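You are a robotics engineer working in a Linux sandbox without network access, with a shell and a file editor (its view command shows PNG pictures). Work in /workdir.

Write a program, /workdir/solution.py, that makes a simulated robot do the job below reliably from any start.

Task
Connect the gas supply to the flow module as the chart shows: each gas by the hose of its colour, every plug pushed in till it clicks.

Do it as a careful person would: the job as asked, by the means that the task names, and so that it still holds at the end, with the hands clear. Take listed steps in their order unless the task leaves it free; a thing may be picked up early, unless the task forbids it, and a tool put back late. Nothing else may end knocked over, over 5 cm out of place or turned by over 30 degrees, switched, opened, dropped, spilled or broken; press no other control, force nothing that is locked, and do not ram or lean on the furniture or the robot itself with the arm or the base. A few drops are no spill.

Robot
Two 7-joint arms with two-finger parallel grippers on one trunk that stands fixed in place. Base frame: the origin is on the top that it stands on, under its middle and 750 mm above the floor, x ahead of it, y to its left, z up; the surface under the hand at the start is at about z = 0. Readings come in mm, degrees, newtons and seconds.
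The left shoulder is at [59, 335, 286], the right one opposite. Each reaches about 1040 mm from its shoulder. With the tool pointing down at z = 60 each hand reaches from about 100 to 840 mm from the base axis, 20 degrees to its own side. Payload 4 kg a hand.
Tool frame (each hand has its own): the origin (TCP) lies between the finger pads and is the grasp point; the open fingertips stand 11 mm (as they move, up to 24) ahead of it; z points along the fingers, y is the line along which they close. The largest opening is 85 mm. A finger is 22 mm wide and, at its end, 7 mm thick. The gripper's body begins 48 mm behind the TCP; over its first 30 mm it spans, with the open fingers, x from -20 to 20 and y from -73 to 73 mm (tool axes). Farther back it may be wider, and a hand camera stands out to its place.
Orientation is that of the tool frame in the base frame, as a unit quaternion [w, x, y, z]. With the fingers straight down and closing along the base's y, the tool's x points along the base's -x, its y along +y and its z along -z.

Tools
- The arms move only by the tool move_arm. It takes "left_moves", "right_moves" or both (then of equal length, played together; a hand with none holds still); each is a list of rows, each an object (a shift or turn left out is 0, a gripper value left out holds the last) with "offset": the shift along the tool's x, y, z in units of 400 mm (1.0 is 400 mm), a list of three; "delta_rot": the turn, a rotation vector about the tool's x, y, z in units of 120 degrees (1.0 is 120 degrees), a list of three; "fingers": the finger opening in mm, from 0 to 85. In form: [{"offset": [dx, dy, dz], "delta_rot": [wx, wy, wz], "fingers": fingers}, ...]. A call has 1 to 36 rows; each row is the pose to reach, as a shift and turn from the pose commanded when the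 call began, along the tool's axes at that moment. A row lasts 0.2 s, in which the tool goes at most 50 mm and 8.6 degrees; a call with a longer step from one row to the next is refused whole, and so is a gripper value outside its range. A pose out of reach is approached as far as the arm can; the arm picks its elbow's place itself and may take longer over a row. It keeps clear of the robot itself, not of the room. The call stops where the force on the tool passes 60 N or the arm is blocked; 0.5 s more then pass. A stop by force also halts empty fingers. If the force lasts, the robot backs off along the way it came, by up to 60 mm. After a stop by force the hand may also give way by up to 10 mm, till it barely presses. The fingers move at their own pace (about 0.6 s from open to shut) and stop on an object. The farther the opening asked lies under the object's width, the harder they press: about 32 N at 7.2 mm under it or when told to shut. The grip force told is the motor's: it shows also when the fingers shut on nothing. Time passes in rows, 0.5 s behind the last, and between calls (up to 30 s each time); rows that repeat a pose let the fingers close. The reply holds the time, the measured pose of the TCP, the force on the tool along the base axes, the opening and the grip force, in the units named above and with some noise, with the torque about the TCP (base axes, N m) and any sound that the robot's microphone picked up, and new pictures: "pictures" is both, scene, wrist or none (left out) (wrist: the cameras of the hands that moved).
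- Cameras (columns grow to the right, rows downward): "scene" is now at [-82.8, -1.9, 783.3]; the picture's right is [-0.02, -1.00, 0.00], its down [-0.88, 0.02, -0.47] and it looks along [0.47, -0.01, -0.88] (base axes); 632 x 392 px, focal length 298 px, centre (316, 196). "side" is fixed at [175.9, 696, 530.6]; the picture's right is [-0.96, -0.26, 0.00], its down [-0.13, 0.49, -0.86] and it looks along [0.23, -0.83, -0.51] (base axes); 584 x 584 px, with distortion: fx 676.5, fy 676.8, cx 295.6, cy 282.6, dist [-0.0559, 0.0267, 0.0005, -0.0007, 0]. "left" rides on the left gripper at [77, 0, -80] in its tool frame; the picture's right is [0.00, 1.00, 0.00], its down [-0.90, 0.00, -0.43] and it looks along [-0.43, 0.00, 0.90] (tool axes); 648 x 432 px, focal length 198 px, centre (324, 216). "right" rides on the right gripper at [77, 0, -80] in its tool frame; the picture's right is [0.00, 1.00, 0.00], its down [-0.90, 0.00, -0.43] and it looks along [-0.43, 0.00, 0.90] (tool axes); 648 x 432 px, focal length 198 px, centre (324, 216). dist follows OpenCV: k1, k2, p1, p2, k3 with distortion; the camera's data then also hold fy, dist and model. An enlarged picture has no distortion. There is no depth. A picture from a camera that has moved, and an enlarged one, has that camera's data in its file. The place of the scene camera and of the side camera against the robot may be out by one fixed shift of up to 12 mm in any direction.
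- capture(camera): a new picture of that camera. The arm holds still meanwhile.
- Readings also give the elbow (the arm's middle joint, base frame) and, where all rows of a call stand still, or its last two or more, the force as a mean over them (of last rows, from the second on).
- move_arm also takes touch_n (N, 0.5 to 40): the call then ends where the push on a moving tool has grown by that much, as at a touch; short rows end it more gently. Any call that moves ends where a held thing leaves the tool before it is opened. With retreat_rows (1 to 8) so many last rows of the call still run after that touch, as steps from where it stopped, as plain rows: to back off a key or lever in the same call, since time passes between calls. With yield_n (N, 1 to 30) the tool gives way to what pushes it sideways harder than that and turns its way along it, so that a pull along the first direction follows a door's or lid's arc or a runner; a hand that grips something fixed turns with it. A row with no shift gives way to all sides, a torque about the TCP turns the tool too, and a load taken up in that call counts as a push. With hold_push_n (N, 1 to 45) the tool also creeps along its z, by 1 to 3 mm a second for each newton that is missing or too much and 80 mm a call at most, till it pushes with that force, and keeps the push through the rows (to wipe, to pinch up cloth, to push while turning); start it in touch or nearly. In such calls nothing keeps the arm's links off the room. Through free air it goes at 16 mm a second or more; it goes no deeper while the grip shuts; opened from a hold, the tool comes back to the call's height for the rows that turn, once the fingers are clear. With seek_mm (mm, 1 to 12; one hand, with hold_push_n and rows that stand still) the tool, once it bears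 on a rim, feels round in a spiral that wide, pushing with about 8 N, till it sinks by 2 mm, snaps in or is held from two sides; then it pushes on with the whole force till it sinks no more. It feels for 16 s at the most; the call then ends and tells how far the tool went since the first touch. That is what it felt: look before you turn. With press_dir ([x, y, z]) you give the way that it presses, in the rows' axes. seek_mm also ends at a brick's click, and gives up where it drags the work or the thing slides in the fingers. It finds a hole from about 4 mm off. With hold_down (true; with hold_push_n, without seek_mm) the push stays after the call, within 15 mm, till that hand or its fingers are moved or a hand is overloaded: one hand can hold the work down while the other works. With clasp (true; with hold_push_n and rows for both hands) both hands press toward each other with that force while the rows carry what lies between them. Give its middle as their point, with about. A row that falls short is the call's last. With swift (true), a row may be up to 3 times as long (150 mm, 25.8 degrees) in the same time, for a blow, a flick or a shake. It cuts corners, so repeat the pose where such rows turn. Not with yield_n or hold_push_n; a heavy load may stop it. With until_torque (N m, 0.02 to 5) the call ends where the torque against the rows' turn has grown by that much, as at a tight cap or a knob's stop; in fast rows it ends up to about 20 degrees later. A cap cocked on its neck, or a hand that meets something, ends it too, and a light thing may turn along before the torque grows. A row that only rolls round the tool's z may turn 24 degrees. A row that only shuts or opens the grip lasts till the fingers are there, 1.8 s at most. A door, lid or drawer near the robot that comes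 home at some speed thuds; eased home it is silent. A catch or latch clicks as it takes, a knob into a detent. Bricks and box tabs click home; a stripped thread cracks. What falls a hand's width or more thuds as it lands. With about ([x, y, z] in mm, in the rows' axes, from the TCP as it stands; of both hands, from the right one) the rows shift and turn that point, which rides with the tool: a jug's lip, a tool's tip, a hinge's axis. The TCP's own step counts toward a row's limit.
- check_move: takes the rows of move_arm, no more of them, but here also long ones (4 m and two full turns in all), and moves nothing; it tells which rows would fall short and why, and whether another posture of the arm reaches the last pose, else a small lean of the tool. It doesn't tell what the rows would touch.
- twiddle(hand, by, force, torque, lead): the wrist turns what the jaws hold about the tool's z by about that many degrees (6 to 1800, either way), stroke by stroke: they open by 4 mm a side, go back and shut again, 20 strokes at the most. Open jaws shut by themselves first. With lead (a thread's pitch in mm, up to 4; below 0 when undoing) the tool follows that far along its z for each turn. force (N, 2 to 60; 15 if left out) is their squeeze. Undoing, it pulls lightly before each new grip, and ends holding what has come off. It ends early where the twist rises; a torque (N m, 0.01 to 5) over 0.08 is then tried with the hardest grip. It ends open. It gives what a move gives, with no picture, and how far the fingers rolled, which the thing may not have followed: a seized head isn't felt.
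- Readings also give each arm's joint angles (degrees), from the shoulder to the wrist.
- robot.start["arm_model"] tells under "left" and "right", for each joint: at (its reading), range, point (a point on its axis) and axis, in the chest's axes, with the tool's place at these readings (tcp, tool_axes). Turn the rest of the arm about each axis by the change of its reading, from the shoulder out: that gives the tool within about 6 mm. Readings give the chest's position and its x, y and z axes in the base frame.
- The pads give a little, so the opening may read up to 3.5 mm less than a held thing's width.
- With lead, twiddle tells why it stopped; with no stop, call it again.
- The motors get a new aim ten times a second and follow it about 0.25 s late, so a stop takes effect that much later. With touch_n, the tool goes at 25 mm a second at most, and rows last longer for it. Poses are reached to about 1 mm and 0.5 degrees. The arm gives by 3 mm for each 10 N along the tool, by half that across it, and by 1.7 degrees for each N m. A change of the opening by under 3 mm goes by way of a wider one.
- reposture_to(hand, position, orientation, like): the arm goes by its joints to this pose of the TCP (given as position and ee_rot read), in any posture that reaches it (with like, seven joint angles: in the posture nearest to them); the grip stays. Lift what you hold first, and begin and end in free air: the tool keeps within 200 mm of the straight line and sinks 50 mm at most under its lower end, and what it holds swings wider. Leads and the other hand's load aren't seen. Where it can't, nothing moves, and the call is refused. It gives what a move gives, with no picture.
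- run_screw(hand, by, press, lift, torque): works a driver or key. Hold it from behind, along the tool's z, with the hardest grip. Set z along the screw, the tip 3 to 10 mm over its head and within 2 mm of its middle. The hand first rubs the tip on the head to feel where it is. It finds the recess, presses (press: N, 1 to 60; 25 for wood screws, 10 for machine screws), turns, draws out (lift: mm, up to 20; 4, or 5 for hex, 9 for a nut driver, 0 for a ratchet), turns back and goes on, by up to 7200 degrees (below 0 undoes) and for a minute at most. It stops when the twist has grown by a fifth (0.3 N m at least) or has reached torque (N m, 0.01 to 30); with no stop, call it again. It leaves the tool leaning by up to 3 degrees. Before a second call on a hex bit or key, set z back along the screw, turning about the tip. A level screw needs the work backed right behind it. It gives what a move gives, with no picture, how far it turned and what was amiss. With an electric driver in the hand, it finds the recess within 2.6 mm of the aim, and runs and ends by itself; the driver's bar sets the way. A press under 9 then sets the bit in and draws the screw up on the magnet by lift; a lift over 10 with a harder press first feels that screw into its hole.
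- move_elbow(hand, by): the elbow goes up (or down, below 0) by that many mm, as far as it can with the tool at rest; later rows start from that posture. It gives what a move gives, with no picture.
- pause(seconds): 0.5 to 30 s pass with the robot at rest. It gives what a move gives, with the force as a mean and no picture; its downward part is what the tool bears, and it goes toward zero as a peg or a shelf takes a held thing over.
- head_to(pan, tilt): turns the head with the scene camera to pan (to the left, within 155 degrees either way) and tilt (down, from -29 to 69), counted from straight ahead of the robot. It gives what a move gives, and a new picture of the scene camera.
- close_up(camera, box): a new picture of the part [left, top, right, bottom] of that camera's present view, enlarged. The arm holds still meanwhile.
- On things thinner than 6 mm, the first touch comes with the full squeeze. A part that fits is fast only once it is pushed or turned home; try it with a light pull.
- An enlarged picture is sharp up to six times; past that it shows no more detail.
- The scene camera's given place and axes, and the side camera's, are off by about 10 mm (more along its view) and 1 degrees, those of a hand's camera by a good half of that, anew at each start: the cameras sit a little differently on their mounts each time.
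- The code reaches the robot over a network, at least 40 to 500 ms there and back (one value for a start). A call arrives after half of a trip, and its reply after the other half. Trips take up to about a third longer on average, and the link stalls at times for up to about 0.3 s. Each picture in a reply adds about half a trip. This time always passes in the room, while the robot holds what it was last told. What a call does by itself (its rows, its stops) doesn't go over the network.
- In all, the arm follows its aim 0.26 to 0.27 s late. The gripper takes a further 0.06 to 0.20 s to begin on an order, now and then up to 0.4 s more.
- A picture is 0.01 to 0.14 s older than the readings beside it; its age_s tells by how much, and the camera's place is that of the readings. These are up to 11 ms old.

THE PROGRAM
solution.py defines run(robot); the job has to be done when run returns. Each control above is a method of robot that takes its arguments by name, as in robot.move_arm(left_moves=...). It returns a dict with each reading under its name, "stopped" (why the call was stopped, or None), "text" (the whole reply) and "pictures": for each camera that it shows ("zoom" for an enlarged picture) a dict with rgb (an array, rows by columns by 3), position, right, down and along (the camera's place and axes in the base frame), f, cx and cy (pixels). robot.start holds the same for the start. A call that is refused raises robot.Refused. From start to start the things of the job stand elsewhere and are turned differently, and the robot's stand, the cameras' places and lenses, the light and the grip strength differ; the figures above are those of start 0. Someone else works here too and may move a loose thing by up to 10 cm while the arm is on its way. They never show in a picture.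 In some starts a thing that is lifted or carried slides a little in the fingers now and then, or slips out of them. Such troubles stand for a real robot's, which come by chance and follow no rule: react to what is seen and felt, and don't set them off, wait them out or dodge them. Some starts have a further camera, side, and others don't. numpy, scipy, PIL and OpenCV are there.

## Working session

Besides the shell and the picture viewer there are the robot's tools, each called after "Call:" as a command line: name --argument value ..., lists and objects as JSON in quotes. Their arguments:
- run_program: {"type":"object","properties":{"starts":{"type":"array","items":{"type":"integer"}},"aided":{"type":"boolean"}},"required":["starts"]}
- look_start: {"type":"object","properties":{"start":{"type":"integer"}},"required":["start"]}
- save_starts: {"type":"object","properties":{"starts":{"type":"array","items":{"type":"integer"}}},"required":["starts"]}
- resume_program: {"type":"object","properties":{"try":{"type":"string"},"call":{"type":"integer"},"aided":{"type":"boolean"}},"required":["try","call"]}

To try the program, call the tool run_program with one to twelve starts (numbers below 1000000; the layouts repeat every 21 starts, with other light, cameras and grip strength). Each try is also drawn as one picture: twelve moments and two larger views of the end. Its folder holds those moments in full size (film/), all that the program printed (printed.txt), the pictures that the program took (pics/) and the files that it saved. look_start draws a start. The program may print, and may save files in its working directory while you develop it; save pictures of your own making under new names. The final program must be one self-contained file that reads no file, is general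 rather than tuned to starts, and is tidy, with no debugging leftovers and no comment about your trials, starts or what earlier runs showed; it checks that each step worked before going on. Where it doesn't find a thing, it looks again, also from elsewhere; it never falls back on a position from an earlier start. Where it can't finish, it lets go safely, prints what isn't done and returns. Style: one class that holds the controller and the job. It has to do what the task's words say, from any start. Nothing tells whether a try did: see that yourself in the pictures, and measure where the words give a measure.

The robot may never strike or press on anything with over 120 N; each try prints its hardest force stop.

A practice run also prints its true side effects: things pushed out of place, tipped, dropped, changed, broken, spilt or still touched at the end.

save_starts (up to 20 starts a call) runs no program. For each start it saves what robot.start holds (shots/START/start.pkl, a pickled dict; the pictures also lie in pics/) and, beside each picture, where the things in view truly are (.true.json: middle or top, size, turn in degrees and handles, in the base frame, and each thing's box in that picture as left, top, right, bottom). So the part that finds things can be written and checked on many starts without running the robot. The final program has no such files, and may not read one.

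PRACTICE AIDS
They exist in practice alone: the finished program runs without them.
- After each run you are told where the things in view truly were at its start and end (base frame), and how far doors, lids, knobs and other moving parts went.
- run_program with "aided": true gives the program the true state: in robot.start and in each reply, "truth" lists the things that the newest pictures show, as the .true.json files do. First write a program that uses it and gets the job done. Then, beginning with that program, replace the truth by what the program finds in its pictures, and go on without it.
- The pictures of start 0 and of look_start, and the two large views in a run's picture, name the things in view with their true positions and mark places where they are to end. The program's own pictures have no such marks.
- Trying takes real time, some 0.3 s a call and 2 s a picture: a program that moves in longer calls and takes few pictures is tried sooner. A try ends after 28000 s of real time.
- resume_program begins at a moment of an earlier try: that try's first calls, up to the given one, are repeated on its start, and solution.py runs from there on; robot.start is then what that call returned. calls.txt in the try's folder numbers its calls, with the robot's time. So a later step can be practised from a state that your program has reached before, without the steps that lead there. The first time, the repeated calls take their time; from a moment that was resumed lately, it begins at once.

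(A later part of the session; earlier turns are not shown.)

Call:
run_program --starts '[0]' --aided true

```text
start 0: the program ran to its end; ended at 24 s after 22 calls; force stops 0; side effects: none; picture: runs/003_start0/film.png
truly, at the start (base frame, mm): brown hose middle [336.0, -364.0, 4.0]; brown hose plug middle [327.0, -201.0, 7.0], turned -58.0 degrees; brown hose plug middle [369.0, -202.0, 7.0], turned -30.0 degrees; red hose middle [368.0, 268.0, 3.0]; red hose plug middle [338.0, 107.0, 7.0], turned -3.0 degrees; red hose plug middle [378.0, 105.0, 7.0], turned -3.0 degrees; blue hose middle [336.0, -249.0, 3.0]; blue hose plug middle [275.0, -98.0, 7.0], turned 11.0 degrees; blue hose plug middle [314.0, -85.0, 7.0], turned 16.0 degrees; green hose middle [327.0, 100.0, 4.0]; green hose plug middle [373.0, -22.0, 7.0], turned -19.0 degrees; green hose plug middle [409.0, -35.0, 7.0], turned 160.0 degrees; yellow hose middle [221.0, 111.0, 3.0]; yellow hose plug middle [152.0, -38.0, 7.0], turned 162.0 degrees; yellow hose plug middle [190.0, -50.0, 7.0], turned 162.0 degrees
truly, at the end (base frame, mm): brown hose middle [336.0, -364.0, 4.0]; brown hose plug middle [327.0, -201.0, 7.0], turned -58.0 degrees; brown hose plug middle [369.0, -202.0, 7.0], turned -30.0 degrees; red hose middle [368.0, 268.0, 3.0]; red hose plug middle [338.0, 107.0, 7.0], turned -3.0 degrees; red hose plug middle [378.0, 105.0, 7.0], turned -3.0 degrees; blue hose middle [336.0, -249.0, 3.0]; blue hose plug middle [275.0, -98.0, 7.0], turned 11.0 degrees; blue hose plug middle [314.0, -85.0, 7.0], turned 16.0 degrees; green hose middle [327.0, 100.0, 4.0]; green hose plug middle [373.0, -22.0, 7.0], turned -19.0 degrees; green hose plug middle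 [409.0, -35.0, 7.0], turned 160.0 degrees; yellow hose middle [221.0, 111.0, 3.0]; yellow hose plug middle [152.0, -38.0, 7.0], turned 162.0 degrees; yellow hose plug middle [190.0, -50.0, 7.0], turned 162.0 degrees; red banded collection tube middle [358.0, -565.0, 48.0], turned -90.0 degrees
 -0.882 ]), 'f': 1670.9, 'cx': 629.6, 'cy': 453.6, 'age_s': 0.118, 'rgb': (392, 632, 3)}
z_scene3 [320, 115, 430, 185] {'position': array([-82.8,  -1.9, 783.3]), 'right': array([-0.0249, -0.9997,  0.    ]), 'down': array([-0.8817,  0.022 , -0.4712]), 'along': array([ 0.4711, -0.0118, -0.882 ]), 'f': 1670.9, 'cx': -14.4, 'cy': 453.6, 'age_s': 0.126, 'rgb': (392, 632, 3)}
z_side [80, 270, 260, 520] {'position': array([175.9, 696. , 530.6]), 'right': array([-0.9646, -0.2637,  0.    ]), 'down': array([-0.1333,  0.4877, -0.8628]), 'along': array([ 0.2275, -0.8322, -0.5056]), 'f': 1564.8, 'cx': 584.9, 'cy': 29.2, 'age_s': 0.114, 'rgb': (584, 584, 3)}
z_side2 [230, 350, 330, 450] {'position': array([175.9, 696. , 530.6]), 'right': array([-0.9646, -0.2637,  0.    ]), 'down': array([-0.1333,  0.4877, -0.8628]), 'along': array([ 0.2275, -0.8322, -0.5056]), 'f': 3931.9, 'cx': 382.7, 'cy': -391.7, 'age_s': 0.122, 'rgb': (584, 584, 3)}
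left go [350 100 150] -> [354.3, 99.8, 150.2] [0.001, 0.0, 1.0, 0.0] [-0.3, 31.4, -54.2, 112.4, 32.2, 52.5, 109.5] None [-0.9, -0.5, 0.4] 85.5
left go [340 100  70] -> [337.2, 100.9, 71.2] [0.129, 0.0, 0.992, 0.002] [35.3, 28.0, -17.9, 131.3, 59.5, 23.1, 73.8] None [0.8, 0.5, -1.3] 85.5
l2z [216, 144, 432, 288] {'position': array([242.9, 102.1, 128.9]), 'right': array([9.0e-04, 1.0e+00, 3.9e-03]), 'down': array([ 0.7629, -0.0032,  0.6465]), 'along': array([ 0.6465,  0.0024, -0.7629]), 'f': 595.0, 'cx': 324.0, 'cy': 216.0, 'age_s': 0.129, 'rgb': (432, 648, 3)}
left go [ 340 -100   70] -> [335.5, -100.9, 70.1] [0.129, 0.0, 0.992, 0.001] [48.7, 43.3, -26.2, 98.8, 46.9, 45.4, 77.3] None [-0.3, 0.8, -0.6] 85.5
l3z [216, 144, 432, 288] {'position': array([241.4, -99. , 128.6]), 'right': array([ 0.002 ,  1.    , -0.0038]), 'down': array([0.7595, 0.001 , 0.6506]), 'along': array([ 0.6506, -0.0042, -0.7595]), 'f': 595.0, 'cx': 324.0, 'cy': 216.0, 'age_s': 0.123, 'rgb': (432, 648, 3)}
left go [338 107  50] -> [340.0, 106.1, 46.4] [0.003, 0.003, 1.0, -0.004] [13.0, 38.1, -35.4, 122.2, 42.3, 31.8, 100.6] None [-0.1, 0.7, 1.5] 85.5
l4z [216, 108, 432, 252] {'position': array([263.5, 107.9, 126.4]), 'right': array([ 0.0055,  1.    , -0.0059]), 'down': array([ 0.9019, -0.0024,  0.4319]), 'along': array([ 0.4318, -0.0077, -0.9019]), 'f': 595.0, 'cx': 324.0, 'cy': 324.0, 'age_s': 0.108, 'rgb': (432, 648, 3)}
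left go [300   0 250] -> [304.2, -2.5, 246.4] [0.171, -0.002, 0.985, 0.002] [34.1, 17.0, -41.7, 106.9, 35.5, 59.9, 87.6] None [-0.2, 0.4, 0.0] 85.5
```

```bash
cd /workdir; ls runs/003_start0 runs/003_start0/*/ ; cat runs/003_start0/calls.txt | cut -c1-200; head -60 runs/003_start0/printed.txt | cut -c1-300
```

```text
runs/003_start0:
calls.txt
film
film.png
l1.pkl
l1.png
l2.pkl
l2.png
l2z.pkl
l2z.png
l3.pkl
l3.png
l3z.pkl
l3z.png
l4.pkl
l4.png
l4z.pkl
l4z.png
l5.pkl
l5.png
pics
printed.txt
s5.pkl
s5.png
scene.pkl
scene.png
solution.py
z_scene1.pkl
z_scene1.png
z_scene2.pkl
z_scene2.png
z_scene3.pkl
z_scene3.png
z_side.pkl
z_side.png
z_side2.pkl
z_side2.png

runs/003_start0/film/:
00_0s.png
01_6s.png
02_6s.png
03_6s.png
04_6s.png
05_11s.png
06_11s.png
07_17s.png
08_17s.png
09_23s.png
10_23s.png
11_24s.png

runs/003_start0/pics/:
000_left.json
000_left.png
000_right.json
000_right.png
000_scene.json
000_scene.png
000_side.json
000_side.png
004_scene.json
004_scene.png
005_zoom.json
005_zoom.png
006_zoom.json
006_zoom.png
007_zoom.json
007_zoom.png
008_zoom.json
008_zoom.png
009_zoom.json
009_zoom.png
012_left.json
012_left.png
014_left.json
014_left.png
015_zoom.json
015_zoom.png
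018_left.json
018_left.png
019_zoom.json
019_zoom.png
021_left.json
021_left.png
022_zoom.json
022_zoom.png
025_left.json
025_left.png
026_side.json
026_side.png
1 3.0 s move_arm
2 6.1 s move_arm
3 6.4 s capture
4 6.8 s close_up
5 7.1 s close_up
6 7.5 s close_up
7 7.8 s close_up
8 8.3 s close_up
9 11.4 s move_arm
10 11.7 s capture
11 14.1 s move_arm
12 14.5 s capture
13 14.8 s close_up
14 16.9 s move_arm
15 17.1 s capture
16 17.5 s close_up
17 19.5 s move_arm
18 19.7 s capture
19 20.1 s close_up
20 22.9 s move_arm
21 23.1 s capture
22 23.5 s capture
right go [ 350 -330  300] -> [351.3, -332.2, 299.1] [0.0, 0.0, 1.0, 0.001] [-81.7, 5.4, -84.8, 107.6, 5.6, 72.0, 175.2] None [-0.3, -0.2, 0.0] 85.2
left go [350 330 300] -> [350.0, 330.0, 300.4] [0.001, 0.0, 1.0, -0.001] [-84.5, 4.6, -87.1, 107.7, 4.8, 72.0, 175.9] None [-0.4, -0.3, -0.2] 85.5
clock: 6.1
left_position: [350.0, 330.0, 300.4]
left_ee_rot: [0.001, 0.0, 1.0, -0.001]
left_ft_force: [-0.4, -0.3, -0.2]
left_moment: [0.02, -0.02, 0.0]
left_grip_width: 85.5
left_grip_force: 0.0
left_joint angles: [-84.5, 4.6, -87.1, 107.7, 4.8, 72.0, 175.9]
left_elbow: [52.9, 359.1, 706.7]
right_position: [351.4, -331.9, 299.1]
right_ee_rot: [0.0, 0.0, 1.0, 0.0]
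right_ft_force: [-0.7, 0.1, -0.1]
right_moment: [0.01, 0.02, -0.02]
right_grip_width: 85.2
right_grip_force: 0.1
right_joint angles: [-81.5, 5.3, -84.7, 107.6, 5.6, 72.0, 175.1]
right_elbow: [54.8, -361.5, 705.7]
left joints allow a turn about the tool's z of: [80.0, -350.0]
chest position: [0.2, 0.0, 285.8]
chest axes: [[1.0, 0.0, 0.0], [0.0, 1.0, 0.0], [0.0, 0.0, 1.0]]
head pan, tilt: [-1.4, 61.9]
taken
dict_keys(['stopped', 'text', 'taken', 'truth', 'pictures'])
z_scene1 [200, 0, 440, 180] {'position': array([-82.8,  -1.9, 783.3]), 'right': array([-0.0249, -0.9997,  0.    ]), 'down': array([-0.8817,  0.022 , -0.4712]), 'along': array([ 0.4711, -0.0118, -0.882 ]), 'f': 649.8, 'cx': 307.3, 'cy': 426.8, 'age_s': 0.114, 'rgb': (392, 632, 3)}
2.18 times; it has an f, cx and cy of its own
z_scene2 [205, 115, 315, 185] {'position': array([-82.8,  -1.9, 783.3]), 'right': array([-0.0249, -0.9997,  0.    ]), 'down': array([-0.8817,  0.022 , -0.4712]), 'along': array([ 0.4711, -0.0118, -0.882 ]), 'f': 1670.9, 'cx': 629.6, 'cy': 453.6, 'age_s': 0.118, 'rgb': (392, 632, 3)}
z_scene3 [320, 115, 430, 185] {'position': array([-82.8,  -1.9, 783.3]), 'right': array([-0.0249, -0.9997,  0.    ]), 'down': array([-0.8817,  0.022 , -0.4712]), 'along': array([ 0.4711, -0.0118, -0.882 ]), 'f': 1670.9, 'cx': -14.4, 'cy': 453.6, 'age_s': 0.126, 'rgb': (392, 632, 3)}
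z_side [80, 270, 260, 520] {'position': array([175.9, 696. , 530.6]), 'right': array([-0.9646, -0.2637,  0.    ]), 'down': array([-0.1333,  0.4877, -0.8628]), 'along': array([ 0.2275, -0.8322, -0.5056]), 'f': 1564.8, 'cx': 584.9, 'cy': 29.2, 'age_s': 0.114, 'rgb': (584, 584, 3)}
z_side2 [230, 350, 330, 450] {'position': array([175.9, 696. , 530.6]), 'right': array([-0.9646, -0.2637,  0.    ]), 'down': array([-0.1333,  0.4877, -0.8628]), 'along': array([ 0.2275, -0.8322, -0.5056]), 'f': 3931.9, 'cx': 382.7, 'cy': -391.7, 'age_s': 0.122, 'rgb': (584, 584, 3)}
left go [350 100 150] -> [354.3, 99.8, 150.2] [0.001, 0.0, 1.0, 0.0] [-0.3, 31.4, -54.2, 112.4, 32.2, 52.5, 109.5] None [-0.9, -0.5, 0.4] 85.5
left go [340 100  70] -> [337.2, 100.9, 71.2] [0.129, 0.0, 0.992, 0.002] [35.3, 28.0, -17.9, 131.3, 59.5, 23.1, 73.8] None [0.8, 0.5, -1.3] 85.5
l2z [216, 144, 432, 288] {'position': array([242.9, 102.1, 128.9]), 'right': array([9.0e-04, 1.0e+00, 3.9e-03]), 'down': array([ 0.7629, -0.0032,  0.6465]), 'along': array([ 0.6465,  0.0024, -0.7629]), 'f': 595.0, 'cx': 324.0, 'cy': 216.0, 'age_s': 0.129, 'rgb': (432, 648, 3)}
left go [ 340 -100   70] -> [335.5, -100.9, 70.1] [0.129, 0.0, 0.992, 0.001] [48.7, 43.3, -26.2, 98.8, 46.9, 45.4, 77.3] None [-0.3, 0.8, -0.6] 85.5
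l3z [216, 144, 432, 288] {'position': array([241.4, -99. , 128.6]), 'right': array([ 0.002 ,  1.    , -0.0038]), 'down': array([0.7595, 0.001 , 0.6506]), 'along': array([ 0.6506, -0.0042, -0.7595]), 'f': 595.0, 'cx': 324.0, 'cy': 216.0, 'age_s': 0.123, 'rgb': (432, 648, 3)}
left go [338 107  50] -> [340.0, 106.1, 46.4] [0.003, 0.003, 1.0, -0.004] [13.0, 38.1, -35.4, 122.2, 42.3, 31.8, 100.6] None [-0.1, 0.7, 1.5] 85.5
l4z [216, 108, 432, 252] {'position': array([263.5, 107.9, 126.4]), 'right': array([ 0.0055,  1.    , -0.0059]), 'down': array([ 0.9019, -0.0024,  0.4319]), 'along': array([ 0.4318, -0.0077, -0.9019]), 'f': 595.0, 'cx': 324.0, 'cy': 324.0, 'age_s': 0.108, 'rgb': (432, 648, 3)}
left go [300   0 250] -> [304.2, -2.5, 246.4] [0.171, -0.002, 0.985, 0.002] [34.1, 17.0, -41.7, 106.9, 35.5, 59.9, 87.6] None [-0.2, 0.4, 0.0] 85.5
```

```bash
cd /workdir/runs/003_start0; python3 -c "
import cv2,numpy as np
def m(names,out):
    ims=[cv2.resize(cv2.imread(n+'.png'),(648,432)) for n in names]
    cv2.imwrite(out,np.vstack([np.hstack(ims[i:i+2]) for i in range(0,len(ims),2)]))
m(['z_scene1','z_scene2','z_scene3','l1','l2','l2z'],'/tmp/a.png')
m(['l3','l3z','l4','l4z','l5','z_side2'],'/tmp/b.png')
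"
```

```text
(no output)
```

View /tmp/a.png

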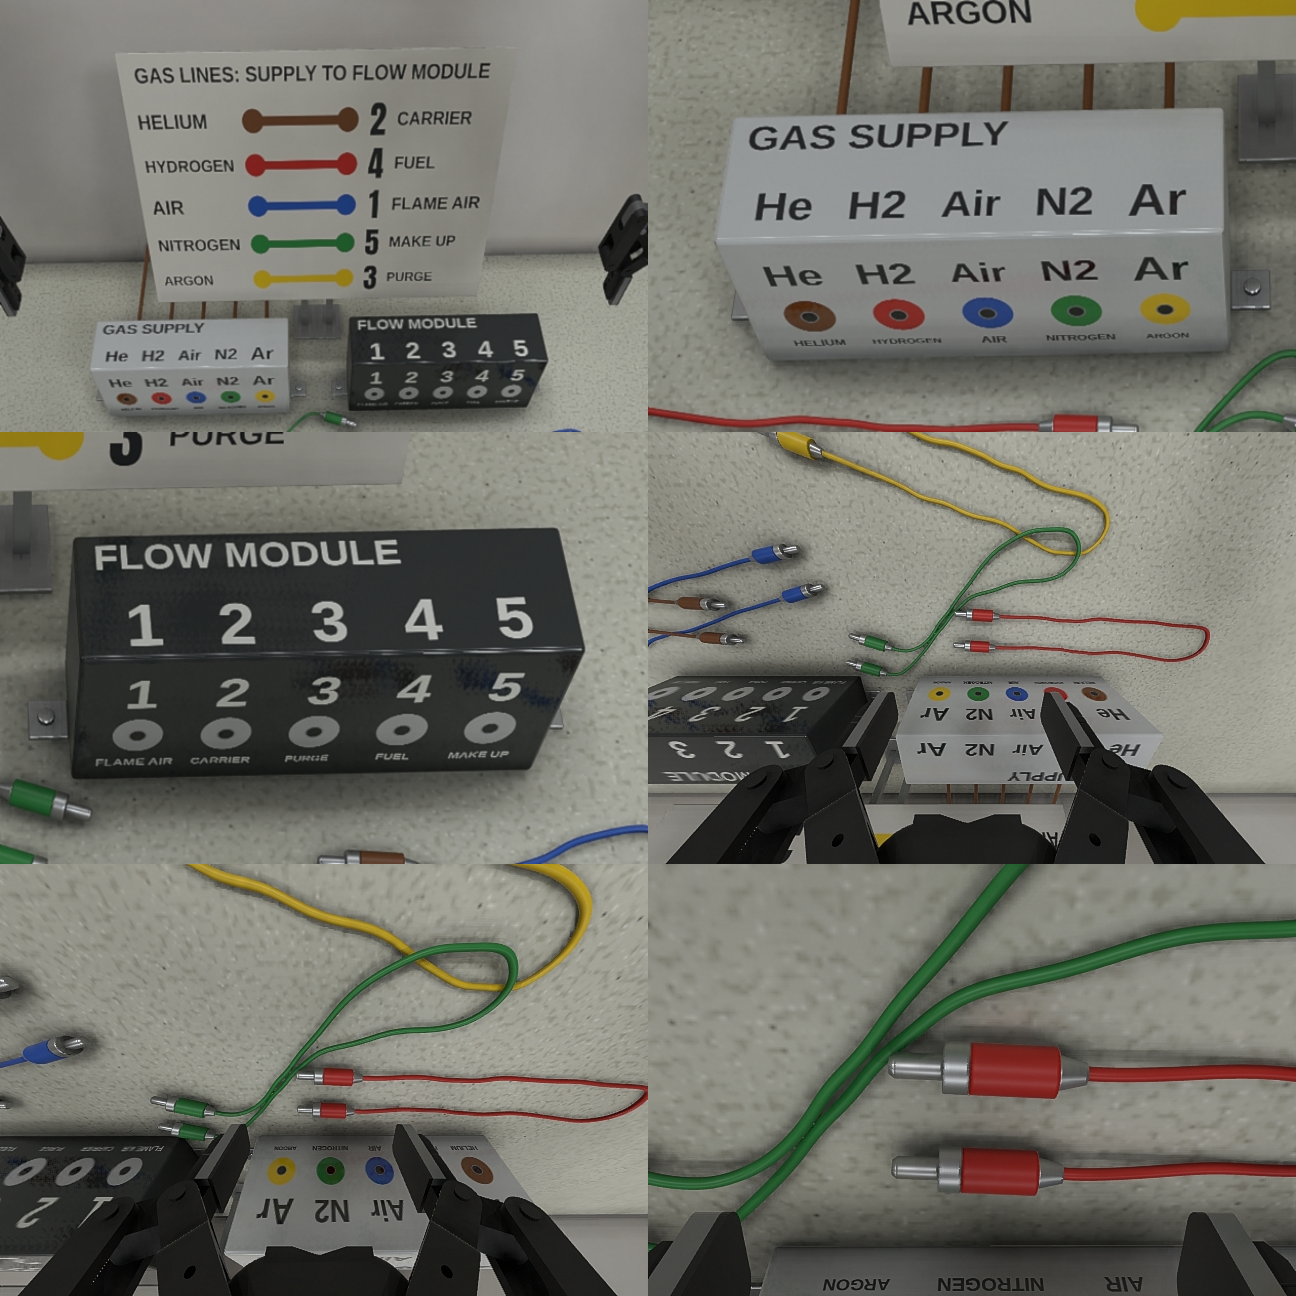

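View /tmp/b.png

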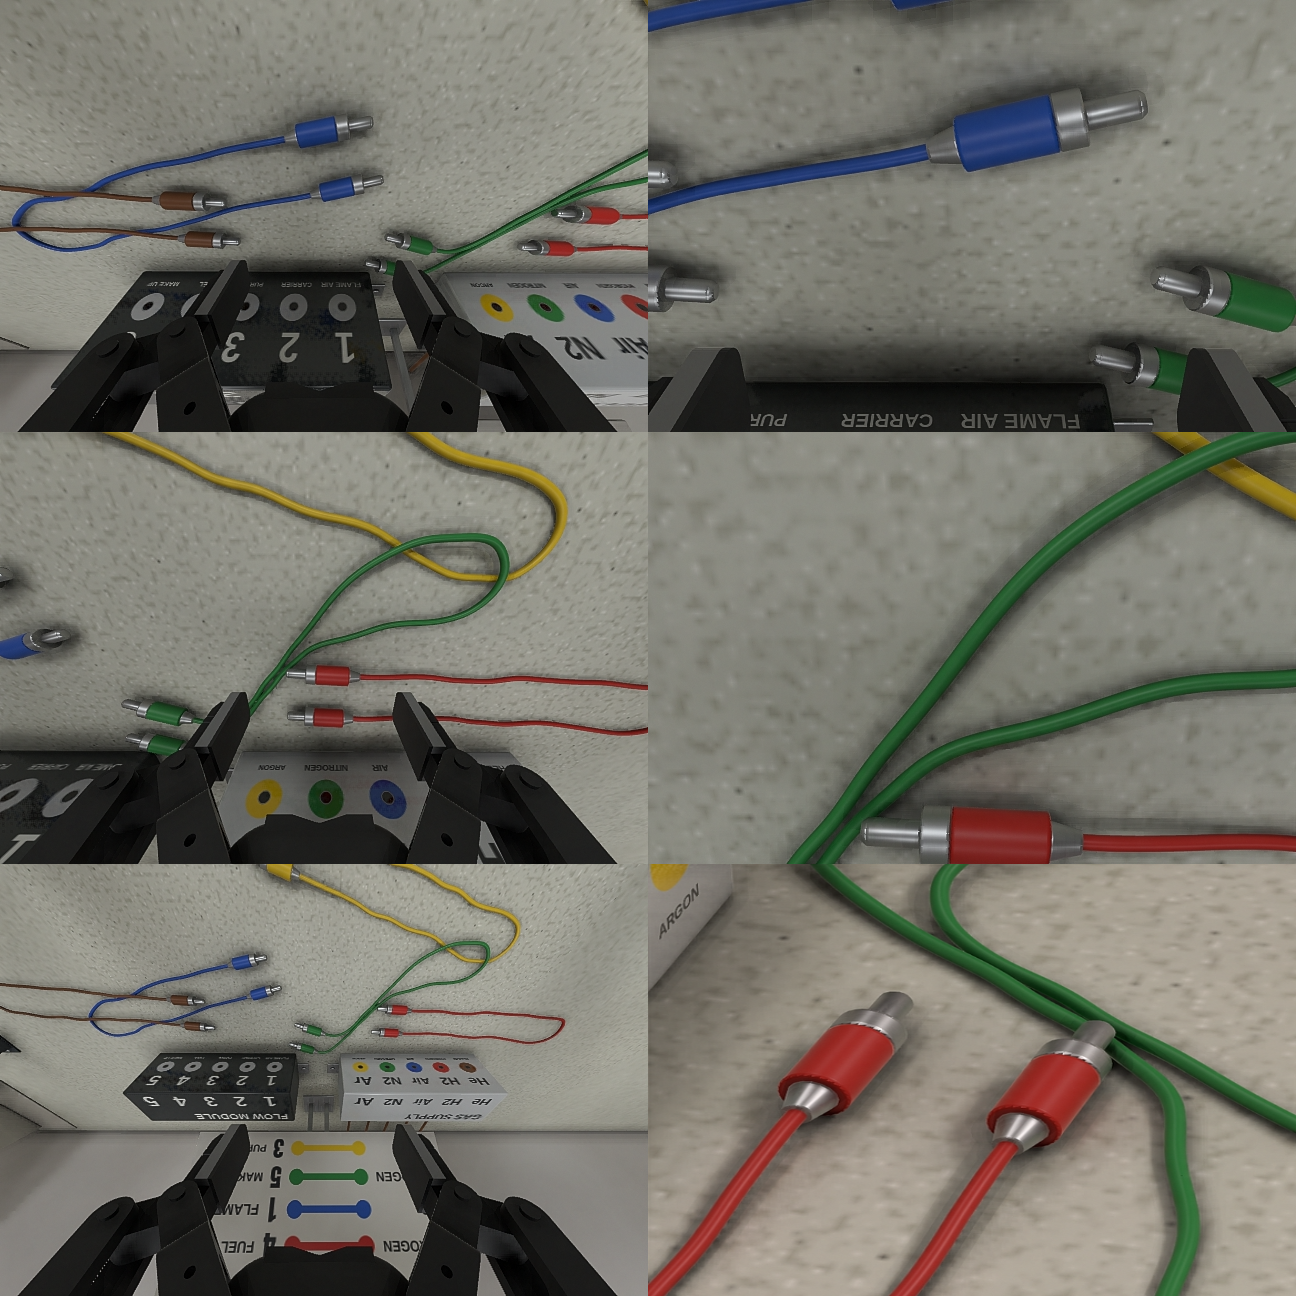

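```bash
cd /workdir/runs/003_start0; cat > /workdir/dev/geo.py <<'EOF'
import numpy as np, pickle, cv2
def load(n): return pickle.load(open(n+'.pkl','rb'))
def ray(p,u,v):
    d=p['along']+p['right']*(u-p['cx'])/p['f']+p['down']*(v-p['cy'])/p['f']
    return d/np.linalg.norm(d)
def tri(obs):
    A=np.zeros((3,3));b=np.zeros(3)
    for p,u,v in obs:
        d=ray(p,u,v);M=np.eye(3)-np.outer(d,d);A+=M;b+=M@p['position']
    return np.linalg.solve(A,b)
def onz(p,u,v,z):
    d=ray(p,u,v);return p['position']+d*(z-p['position'][2])/d[2]
def onx(p,u,v,x):
    d=ray(p,u,v);return p['position']+d*(x-p['position'][0])/d[0]
def proj(p,X):
    d=np.asarray(X,float)-p['position']
    z=d@p['along'];return np.stack([p['cx']+p['f']*(d@p['right'])/z,p['cy']+p['f']*(d@p['down'])/z],-1)
EOF
python3 -c "
import sys; sys.path.insert(0,'/workdir/dev')
from geo import *
l1,l2,l3,l4,l5,l2z,l3z,z2,z3=[load(n) for n in 'l1 l2 l3 l4 l5 l2z l3z z_scene2 z_scene3'.split()]
print('Ar',tri([(l1,939-648,693-432),(l2,281,1170-864),(l3,497,308),(l4,264,797-432),(l5,360,1067-864)]))
print('N2',tri([(l1,978-648,693-432),(l2,330,1170-864),(l3,545,308),(l4,326,798-432),(l5,387,1067-864)]))
print('Air',tri([(l1,1017-648,693-432),(l2,379,1170-864),(l3,594,308),(l4,388,798-432),(l5,414,1067-864)]))
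print('He',tri([(l1,1094-648,693-432),(l2,477,1170-864),(l5,468,1067-864)]))
print('1',tri([(l1,816-648,693-432),(l2,124,1171-864),(l3,342,307),(l5,274,1067-864)]))
print('5',tri([(l3,148,306),(l5,165,1067-864)]))
print('top corner', tri([(l1,897-648,735-432),(l5,341,1089-864),(l2,227,1254-864)]))
print('top back corner', tri([(l1,908-648,783-432),(l5,345,1121-864)]))
print('bottom', onz(l1,916-648,676-432,0),onz(l1,1120-648,676-432,0))
for u in (888,941,970,1062,1088): print(onz(l2z,u-648,1070-864,7))
for v in (1043,1094): print(onz(l2z,1000-648,v-864,7))
for v in (1054,1080): print(onz(l2z,920-648,v-864,7))
print('chart bottom', tri([(l1,672-648,803-432),(l5,200,1132-864)]))
"
cd /workdir; python3 - <<'EOF'
import json,pickle,numpy as np
for s in list(range(20))+list(range(21,40)):
    d=pickle.load(open(f'shots/{s}/start.pkl','rb'))
    p=d['pictures']
    print(s,d['left_position'],d['right_position'],d['head pan, tilt'],list(p),p['scene']['position'],p['scene']['f'],p['left']['f'],p['right']['f'],p['left']['rgb'].shape,p['scene']['rgb'].shape,d['chest position'])
EOF
```

```text
Ar [427.78143265  61.85777973  41.91012299]
N2 [428.35621037 107.93235793  41.63763115]
Air [428.39850032 154.09654396  41.58463388]
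He [427.65228323 245.37261481  42.25704926]
1 [427.45291663 -83.88027573  42.25972804]
5 [ 431.72020493 -271.62841705   39.78638391]
top corner [429.7486562   29.5618184   97.80850488]
top back corner [491.9306604   35.40967672 107.21001049]
bottom [430.83104956  23.80703961   0.        ] [430.88731752 305.14686958   0.        ]
[342.63946652  80.26099259   7.        ]
[342.69686092  94.28059314   7.        ]
[342.72828722 101.9570238    7.        ]
[342.82808672 126.33481897   7.        ]
[342.85631914 133.23108916   7.        ]
[333.85621744 109.63910136   7.        ]
[351.26278206 110.15326333   7.        ]
[337.32303268  89.03120141   7.        ]
[346.14232894  88.52514285   7.        ]
chart bottom [ 520.4316119  -220.54142726  111.18392755]
0 [429.2, 165.2, 328.5] [434.9, -149.3, 307.1] [-1.4, 61.9] ['scene', 'right', 'left', 'side'] [-82.8  -1.9 783.3] 298.4 198.3 198.3 (432, 648, 3) (392, 632, 3) [0.2, 0.0, 285.8]
1 [410.6, 206.8, 349.0] [499.3, -215.3, 296.2] [-2.7, 60.1] ['scene', 'right', 'left', 'side'] [-80.   -3.8 785.7] 280.3 198.3 198.3 (432, 648, 3) (392, 632, 3) [-0.0, -0.2, 285.8]
2 [441.2, 129.2, 315.4] [488.6, -238.5, 324.1] [-9.1, 60.3] ['scene', 'right', 'left', 'side'] [-81.2 -12.7 785.5] 234.8 198.3 198.3 (432, 648, 3) (392, 632, 3) [0.2, -0.0, 285.9]
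3 [433.8, 152.6, 298.9] [444.3, -312.9, 315.5] [-6.0, 59.4] ['scene', 'right', 'left', 'side'] [-79.3  -8.5 786.7] 253.7 198.3 198.3 (432, 648, 3) (392, 632, 3) [0.1, 0.0, 285.7]
4 [415.4, 197.5, 371.9] [438.2, -139.3, 344.9] [-2.5, 58.8] ['scene', 'right', 'left', 'side'] [-78.   -3.6 787.6] 307.3 198.3 198.3 (432, 648, 3) (392, 632, 3) [-0.2, 0.1, 285.8]
5 [421.8, 183.2, 306.8] [410.9, -206.0, 334.7] [5.7, 61.7] ['scene', 'right', 'left', 'side'] [-82.9   7.7 783.6] 291.4 198.3 198.3 (432, 648, 3) (392, 632, 3) [0.2, 0.0, 285.8]
6 [420.2, 186.5, 342.6] [427.2, -170.5, 338.9] [-26.2, 57.0] ['scene', 'right', 'left', 'side'] [-83.9 -37.5 790.2] 276.3 198.3 198.3 (432, 648, 3) (392, 632, 3) [0.1, 0.0, 285.8]
7 [443.2, 122.5, 328.7] [379.5, -260.0, 374.2] [4.9, 68.3] ['scene', 'right', 'left', 'side'] [-93.7   5.7 775.2] 256.6 198.3 198.3 (432, 648, 3) (392, 632, 3) [-0.1, -0.2, 285.7]
8 [433.3, 154.4, 319.9] [432.7, -155.7, 354.0] [8.7, 62.8] ['scene', 'right', 'left', 'side'] [-85.1  11.5 782.1] 248.1 198.3 198.3 (432, 648, 3) (392, 632, 3) [-0.1, 0.0, 285.7]
9 [405.0, 217.7, 362.6] [420.6, -186.6, 350.7] [10.5, 62.5] ['scene', 'right', 'left', 'side'] [-85.   13.8 782.4] 243.7 198.3 198.3 (432, 648, 3) (392, 632, 3) [0.0, -0.0, 285.6]
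10 [458.0, 291.8, 300.2] [452.6, -81.4, 350.5] [-14.5, 61.2] ['scene', 'right', 'left', 'side'] [-84.2 -19.6 784.2] 288.0 198.3 198.3 (432, 648, 3) (392, 632, 3) [-0.1, 0.1, 286.1]
11 [478.8, 256.7, 337.0] [433.3, -154.5, 331.4] [-0.5, 61.3] ['scene', 'right', 'left', 'side'] [-8.180e+01 -6.000e-01  7.842e+02] 244.1 198.3 198.3 (432, 648, 3) (392, 632, 3) [-0.1, 0.0, 285.9]
12 [436.0, 146.1, 297.2] [416.1, -195.9, 363.5] [-14.3, 67.1] ['scene', 'right', 'left', 'side'] [-93.5 -17.  776.7] 288.1 198.3 198.3 (432, 648, 3) (392, 632, 3) [0.0, 0.1, 285.9]
13 [420.8, 185.3, 349.2] [430.4, -161.5, 325.4] [15.4, 68.8] ['scene', 'right', 'left', 'side'] [-96.7  17.4 774.7] 320.6 198.3 198.3 (432, 648, 3) (392, 632, 3) [0.2, 0.2, 285.9]
14 [404.5, 217.9, 290.2] [479.3, -256.3, 294.8] [1.5, 66.2] ['scene', 'right', 'left', 'side'] [-90.    1.7 777.7] 317.7 198.3 198.3 (432, 648, 3) (392, 632, 3) [-0.0, -0.3, 285.7]
15 [417.7, 192.8, 325.9] [486.7, -241.9, 288.2] [-5.9, 61.8] ['scene', 'right', 'left', 'side'] [-83.   -8.  783.4] 285.3 198.3 198.3 (432, 648, 3) (392, 632, 3) [0.1, -0.1, 285.7]
16 [355.0, 124.8, 363.9] [406.1, -215.9, 349.7] [5.0, 63.9] ['scene', 'right', 'left', 'side'] [-86.4   6.4 780.7] 325.2 198.3 198.3 (432, 648, 3) (392, 632, 3) [0.0, -0.1, 285.6]
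17 [423.0, 180.7, 316.2] [487.8, -239.5, 313.9] [12.0, 68.8] ['scene', 'right', 'left', 'side'] [-95.7  13.7 774.7] 243.4 198.3 198.3 (432, 648, 3) (392, 632, 3) [-0.2, -0.1, 285.8]
18 [430.5, 161.1, 312.1] [423.2, -179.9, 308.9] [-13.2, 67.0] ['scene', 'right', 'left', 'side'] [-93.  -15.6 776.8] 275.9 198.3 198.3 (432, 648, 3) (392, 632, 3) [0.0, 0.0, 285.8]
19 [350.8, 136.0, 384.8] [437.8, -140.3, 313.5] [-12.6, 66.2] ['scene', 'right', 'left', 'side'] [-91.6 -15.4 777.7] 276.8 198.3 198.3 (432, 648, 3) (392, 632, 3) [0.0, -0.1, 285.7]
21 [422.2, 182.2, 336.9] [424.2, -177.9, 329.9] [-0.3, 62.6] ['scene', 'right', 'left', 'side'] [-8.400e+01 -5.000e-01  7.823e+02] 308.5 198.3 198.3 (432, 648, 3) (392, 632, 3) [-0.1, 0.0, 285.7]
22 [438.1, 140.1, 328.9] [481.5, -252.5, 283.6] [6.6, 68.8] ['scene', 'right', 'left', 'side'] [-94.7   7.5 774.7] 249.2 198.3 198.3 (432, 648, 3) (392, 632, 3) [0.1, -0.0, 285.8]
23 [437.7, 140.9, 352.6] [470.2, -272.6, 320.5] [-18.9, 67.3] ['scene', 'right', 'left', 'side'] [-95.4 -22.1 776.4] 241.1 198.3 198.3 (432, 648, 3) (392, 632, 3) [-0.1, 0.1, 285.7]
24 [447.7, 104.3, 289.3] [463.5, -284.0, 318.8] [-18.9, 66.7] ['scene', 'right', 'left', 'side'] [-94.6 -22.4 777.1] 267.6 198.3 198.3 (432, 648, 3) (392, 632, 3) [-0.1, 0.0, 285.8]
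25 [344.9, 149.7, 384.8] [418.9, -189.6, 368.0] [11.0, 66.4] ['scene', 'right', 'left', 'side'] [-91.5  13.3 777.5] 259.8 198.3 198.3 (432, 648, 3) (392, 632, 3) [0.1, 0.0, 285.8]
26 [426.2, 172.9, 301.5] [482.7, -249.9, 315.0] [11.8, 52.1] ['scene', 'right', 'left', 'side'] [-70.3  18.7 797.8] 257.2 198.3 198.3 (432, 648, 3) (392, 632, 3) [-0.0, -0.1, 285.9]
27 [426.7, 172.0, 375.8] [435.1, -148.0, 354.2] [-9.8, 57.9] ['scene', 'right', 'left', 'side'] [-77.8 -14.1 788.9] 324.2 198.3 198.3 (432, 648, 3) (392, 632, 3) [-0.0, 0.2, 286.0]
28 [451.7, 87.1, 306.0] [380.7, -257.9, 357.7] [-17.1, 68.8] ['scene', 'right', 'left', 'side'] [-97.2 -19.4 774.7] 241.0 198.3 198.3 (432, 648, 3) (392, 632, 3) [0.0, -0.0, 285.8]
29 [422.1, 182.3, 372.8] [426.7, -171.4, 303.8] [-12.0, 68.8] ['scene', 'right', 'left', 'side'] [-95.7 -13.7 774.7] 245.5 198.3 198.3 (432, 648, 3) (392, 632, 3) [0.0, 0.2, 285.9]
30 [409.6, 209.0, 284.1] [439.0, -136.7, 342.5] [-5.5, 62.1] ['scene', 'right', 'left', 'side'] [-83.5  -7.4 783.1] 236.6 198.3 198.3 (432, 648, 3) (392, 632, 3) [-0.1, 0.1, 285.7]
31 [381.3, 257.1, 357.1] [445.8, -112.4, 284.9] [-12.6, 52.0] ['scene', 'right', 'left', 'side'] [-70.4 -20.1 798. ] 253.4 198.3 198.3 (432, 648, 3) (392, 632, 3) [0.1, -0.2, 285.7]
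32 [429.2, 164.5, 363.8] [415.2, -197.4, 365.7] [3.1, 60.5] ['scene', 'right', 'left', 'side'] [-80.7   4.3 785.1] 302.2 198.3 198.3 (432, 648, 3) (392, 632, 3) [-0.1, -0.1, 286.0]
33 [435.2, 148.8, 336.7] [429.8, -163.5, 331.7] [-1.6, 60.6] ['scene', 'right', 'left', 'side'] [-80.8  -2.2 785.1] 275.8 198.3 198.3 (432, 648, 3) (392, 632, 3) [0.0, 0.1, 285.7]
34 [437.3, 141.5, 281.7] [427.0, -170.5, 296.2] [-3.1, 60.8] ['scene', 'right', 'left', 'side'] [-81.1  -4.2 784.8] 308.1 198.3 198.3 (432, 648, 3) (392, 632, 3) [-0.0, 0.0, 285.9]
35 [422.9, 180.4, 361.5] [404.1, -219.4, 350.5] [-0.8, 66.5] ['scene', 'right', 'left', 'side'] [-90.4  -1.1 777.4] 317.9 198.3 198.3 (432, 648, 3) (392, 632, 3) [0.1, -0.0, 285.7]
36 [420.3, 186.3, 329.9] [429.9, -163.2, 326.0] [-8.5, 61.3] ['scene', 'right', 'left', 'side'] [-82.6 -11.6 784.1] 288.2 198.3 198.3 (432, 648, 3) (392, 632, 3) [0.1, -0.0, 285.7]
37 [436.1, 145.6, 303.0] [425.6, -173.5, 346.6] [-19.0, 68.8] ['scene', 'right', 'left', 'side'] [-97.9 -21.5 774.7] 259.8 198.3 198.3 (432, 648, 3) (392, 632, 3) [0.2, -0.0, 285.8]
38 [335.5, 170.0, 388.4] [438.7, -138.0, 296.3] [1.8, 64.0] ['scene', 'right', 'left', 'side'] [-86.1   2.3 780.6] 301.1 198.3 198.3 (432, 648, 3) (392, 632, 3) [-0.0, 0.0, 286.0]
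39 [351.7, 133.3, 384.5] [434.4, -150.6, 318.4] [-11.8, 66.3] ['scene', 'right', 'left', 'side'] [-91.6 -14.3 777.6] 256.1 198.3 198.3 (432, 648, 3) (392, 632, 3) [-0.1, 0.2, 285.9]
```

```bash
cd /workdir; python3 - <<'EOF'
import json,pickle,numpy as np,cv2,sys
sys.path.insert(0,'dev')
from geo import *
ims=[]
for s in list(range(20))+[21,22,23,24]:
    d=pickle.load(open(f'shots/{s}/start.pkl','rb'))
    T={}
    for c in ('scene','left','right','side'):
        for t in json.load(open(f'shots/{s}/pics/000_{c}.true.json'))['things']:
            if 'plug' in t['name']: T[(t['name'].split()[0],)+tuple(int(v) for v in t['centre'])]=1
    print(s,sorted(T))
    p=d['pictures']['scene']
    xs,ys=np.meshgrid(np.arange(600,0,-2.),np.arange(560,-560,-2.),indexing='ij')
    uv=proj(p,np.stack([xs,ys,np.full_like(xs,5)],-1)).astype(np.float32)
    im=cv2.remap(p['rgb'][:,:,::-1],uv[...,0]-.5,uv[...,1]-.5,cv2.INTER_LINEAR)
    im=cv2.resize(im,(420,225),interpolation=cv2.INTER_AREA)
    cv2.putText(im,str(s),(5,20),0,0.6,(0,0,255),2)
    ims.append(im)
cv2.imwrite('/tmp/a.png',np.vstack([np.hstack(ims[i:i+4]) for i in range(0,24,4)]))
EOF
```

```text
0 [('blue', 275, -98, 7), ('blue', 314, -85, 7), ('brown', 327, -201, 7), ('brown', 369, -202, 7), ('green', 373, -22, 7), ('green', 409, -35, 7), ('red', 338, 107, 7), ('red', 378, 105, 7), ('yellow', 152, -38, 7), ('yellow', 190, -50, 7)]
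1 [('blue', 385, -179, 7), ('blue', 417, -154, 7), ('brown', 253, -121, 7), ('brown', 293, -115, 7), ('green', 305, 90, 7), ('green', 342, 94, 7), ('red', 410, 36, 7), ('red', 451, 42, 7), ('yellow', 112, -71, 7), ('yellow', 152, -68, 7)]
2 [('blue', 358, -168, 7), ('blue', 398, -179, 7), ('brown', 267, -178, 7), ('brown', 306, -163, 7), ('green', 301, -19, 7), ('green', 341, -18, 7), ('red', 376, -9, 7), ('red', 417, -18, 7), ('yellow', 156, -67, 7), ('yellow', 192, -83, 7)]
3 [('blue', 374, -235, 7), ('blue', 410, -215, 7), ('brown', 264, -225, 7), ('brown', 305, -225, 7), ('green', 421, -64, 7), ('green', 458, -50, 7), ('red', 256, -83, 7), ('red', 293, -96, 7), ('yellow', 191, 16, 7), ('yellow', 231, 15, 7)]
4 [('blue', 297, -85, 7), ('blue', 335, -101, 7), ('brown', 170, -86, 7), ('brown', 209, -73, 7), ('green', 267, 42, 7), ('green', 311, 46, 7), ('red', 348, 14, 7), ('red', 388, 7, 7), ('yellow', 110, 41, 7), ('yellow', 151, 35, 7)]
5 [('blue', 320, -46, 7), ('blue', 362, -36, 7), ('brown', 210, -43, 7), ('brown', 246, -22, 7), ('green', 267, 68, 7), ('green', 308, 78, 7), ('red', 352, 72, 7), ('red', 394, 69, 7), ('yellow', 170, 88, 7), ('yellow', 209, 74, 7)]
6 [('blue', 340, -73, 7), ('blue', 379, -63, 7), ('brown', 193, -204, 7), ('brown', 232, -217, 7), ('green', 324, 27, 7), ('green', 362, 17, 7), ('red', 221, -40, 7), ('red', 263, -39, 7), ('yellow', 199, 62, 7), ('yellow', 236, 44, 7)]
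7 [('blue', 316, -123, 7), ('blue', 356, -150, 7), ('brown', 238, -198, 7), ('brown', 273, -207, 7), ('green', 167, -107, 7), ('green', 205, -97, 7), ('red', 333, 14, 7), ('red', 373, 19, 7), ('yellow', 118, -22, 7), ('yellow', 153, -1, 7)]
8 [('blue', 338, -35, 7), ('blue', 370, -59, 7), ('brown', 188, -175, 7), ('brown', 220, -151, 7), ('green', 251, -9, 7), ('green', 290, -9, 7), ('red', 347, 70, 7), ('red', 387, 68, 7), ('yellow', 137, -74, 7), ('yellow', 173, -55, 7)]
9 [('blue', 279, -198, 7), ('blue', 320, -201, 7), ('brown', 165, -50, 7), ('brown', 206, -50, 7), ('green', 261, 108, 7), ('green', 298, 117, 7), ('red', 352, 28, 7), ('red', 414, 37, 7), ('yellow', 149, 78, 7), ('yellow', 176, 58, 7)]
10 [('blue', 392, -146, 7), ('blue', 429, -163, 7), ('brown', 213, -14, 7), ('brown', 254, -8, 7), ('green', 356, -10, 7), ('green', 389, 13, 7), ('red', 399, 77, 7), ('red', 440, 93, 7), ('yellow', 186, 121, 7), ('yellow', 225, 110, 7)]
11 [('blue', 293, -140, 7), ('blue', 328, -160, 7), ('brown', 216, -71, 7), ('brown', 255, -57, 7), ('green', 324, 2, 7), ('green', 369, -53, 7), ('red', 350, 82, 7), ('red', 388, 100, 7), ('yellow', 193, 71, 7), ('yellow', 231, 60, 7)]
12 [('blue', 330, -83, 7), ('blue', 370, -78, 7), ('brown', 216, -209, 7), ('brown', 257, -209, 7), ('green', 246, 35, 7), ('green', 286, 33, 7), ('red', 350, 24, 7), ('red', 381, 50, 7), ('yellow', 195, 110, 7), ('yellow', 235, 106, 7)]
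13 [('blue', 317, -69, 7), ('blue', 356, -53, 7), ('brown', 217, -73, 7), ('brown', 257, -62, 7), ('green', 255, 113, 7), ('green', 295, 120, 7), ('red', 351, 75, 7), ('red', 391, 81, 7), ('yellow', 171, 33, 7), ('yellow', 210, 26, 7)]
14 [('blue', 343, -193, 7), ('blue', 377, -215, 7), ('brown', 200, -26, 7), ('brown', 241, -32, 7), ('green', 260, 112, 7), ('green', 299, 110, 7), ('red', 340, 80, 7), ('red', 381, 81, 7), ('yellow', 182, 105, 7), ('yellow', 222, 105, 7)]
15 [('blue', 339, -125, 7), ('blue', 378, -115, 7), ('brown', 197, -107, 7), ('brown', 237, -113, 7), ('green', 319, -35, 7), ('green', 355, -17, 7), ('red', 349, 61, 7), ('red', 383, 73, 7), ('yellow', 194, -9, 7), ('yellow', 230, -12, 7)]
16 [('blue', 349, -96, 7), ('blue', 389, -99, 7), ('brown', 194, -103, 7), ('brown', 234, -107, 7), ('green', 234, -23, 7), ('green', 272, -16, 7), ('red', 351, 68, 7), ('red', 389, 77, 7), ('yellow', 117, -7, 7)]
17 [('blue', 333, -25, 7), ('blue', 367, -47, 7), ('brown', 162, -123, 7), ('brown', 203, -102, 7), ('green', 260, 79, 7), ('green', 299, 77, 7), ('red', 354, 85, 7), ('red', 394, 82, 7), ('yellow', 135, -20, 7), ('yellow', 175, -17, 7)]
18 [('blue', 315, -53, 7), ('blue', 354, -67, 7), ('brown', 322, -167, 7), ('brown', 364, -165, 7), ('green', 185, -76, 7), ('green', 220, -58, 7), ('red', 342, 45, 7), ('red', 382, 42, 7), ('yellow', 114, -20, 7), ('yellow', 152, -2, 7)]
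19 [('blue', 332, -123, 7), ('blue', 371, -131, 7), ('brown', 207, -139, 7), ('brown', 247, -139, 7), ('green', 289, -25, 7), ('green', 326, -39, 7), ('red', 424, 2, 7), ('red', 463, -10, 7), ('yellow', 118, -68, 7), ('yellow', 152, -47, 7)]
21 [('blue', 275, -98, 7), ('blue', 314, -85, 7), ('brown', 326, -201, 7), ('brown', 369, -202, 7), ('green', 373, -22, 7), ('green', 409, -35, 7), ('red', 338, 107, 7), ('red', 378, 104, 7), ('yellow', 152, -38, 7), ('yellow', 190, -50, 7)]
22 [('blue', 385, -179, 7), ('blue', 417, -154, 7), ('brown', 253, -121, 7), ('brown', 293, -115, 7), ('green', 305, 90, 7), ('green', 342, 94, 7), ('red', 410, 36, 7), ('red', 451, 42, 7), ('yellow', 112, -71, 7), ('yellow', 152, -68, 7)]
23 [('blue', 358, -168, 7), ('blue', 398, -179, 7), ('brown', 267, -178, 7), ('brown', 306, -163, 7), ('green', 301, -19, 7), ('green', 341, -18, 7), ('red', 376, -9, 7), ('red', 417, -18, 7), ('yellow', 156, -67, 7), ('yellow', 192, -83, 7)]
24 [('blue', 374, -235, 7), ('blue', 410, -215, 7), ('brown', 264, -225, 7), ('brown', 305, -225, 7), ('green', 421, -64, 7), ('green', 458, -50, 7), ('red', 256, -83, 7), ('red', 293, -96, 7), ('yellow', 191, 16, 7), ('yellow', 231, 15, 7)]
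```

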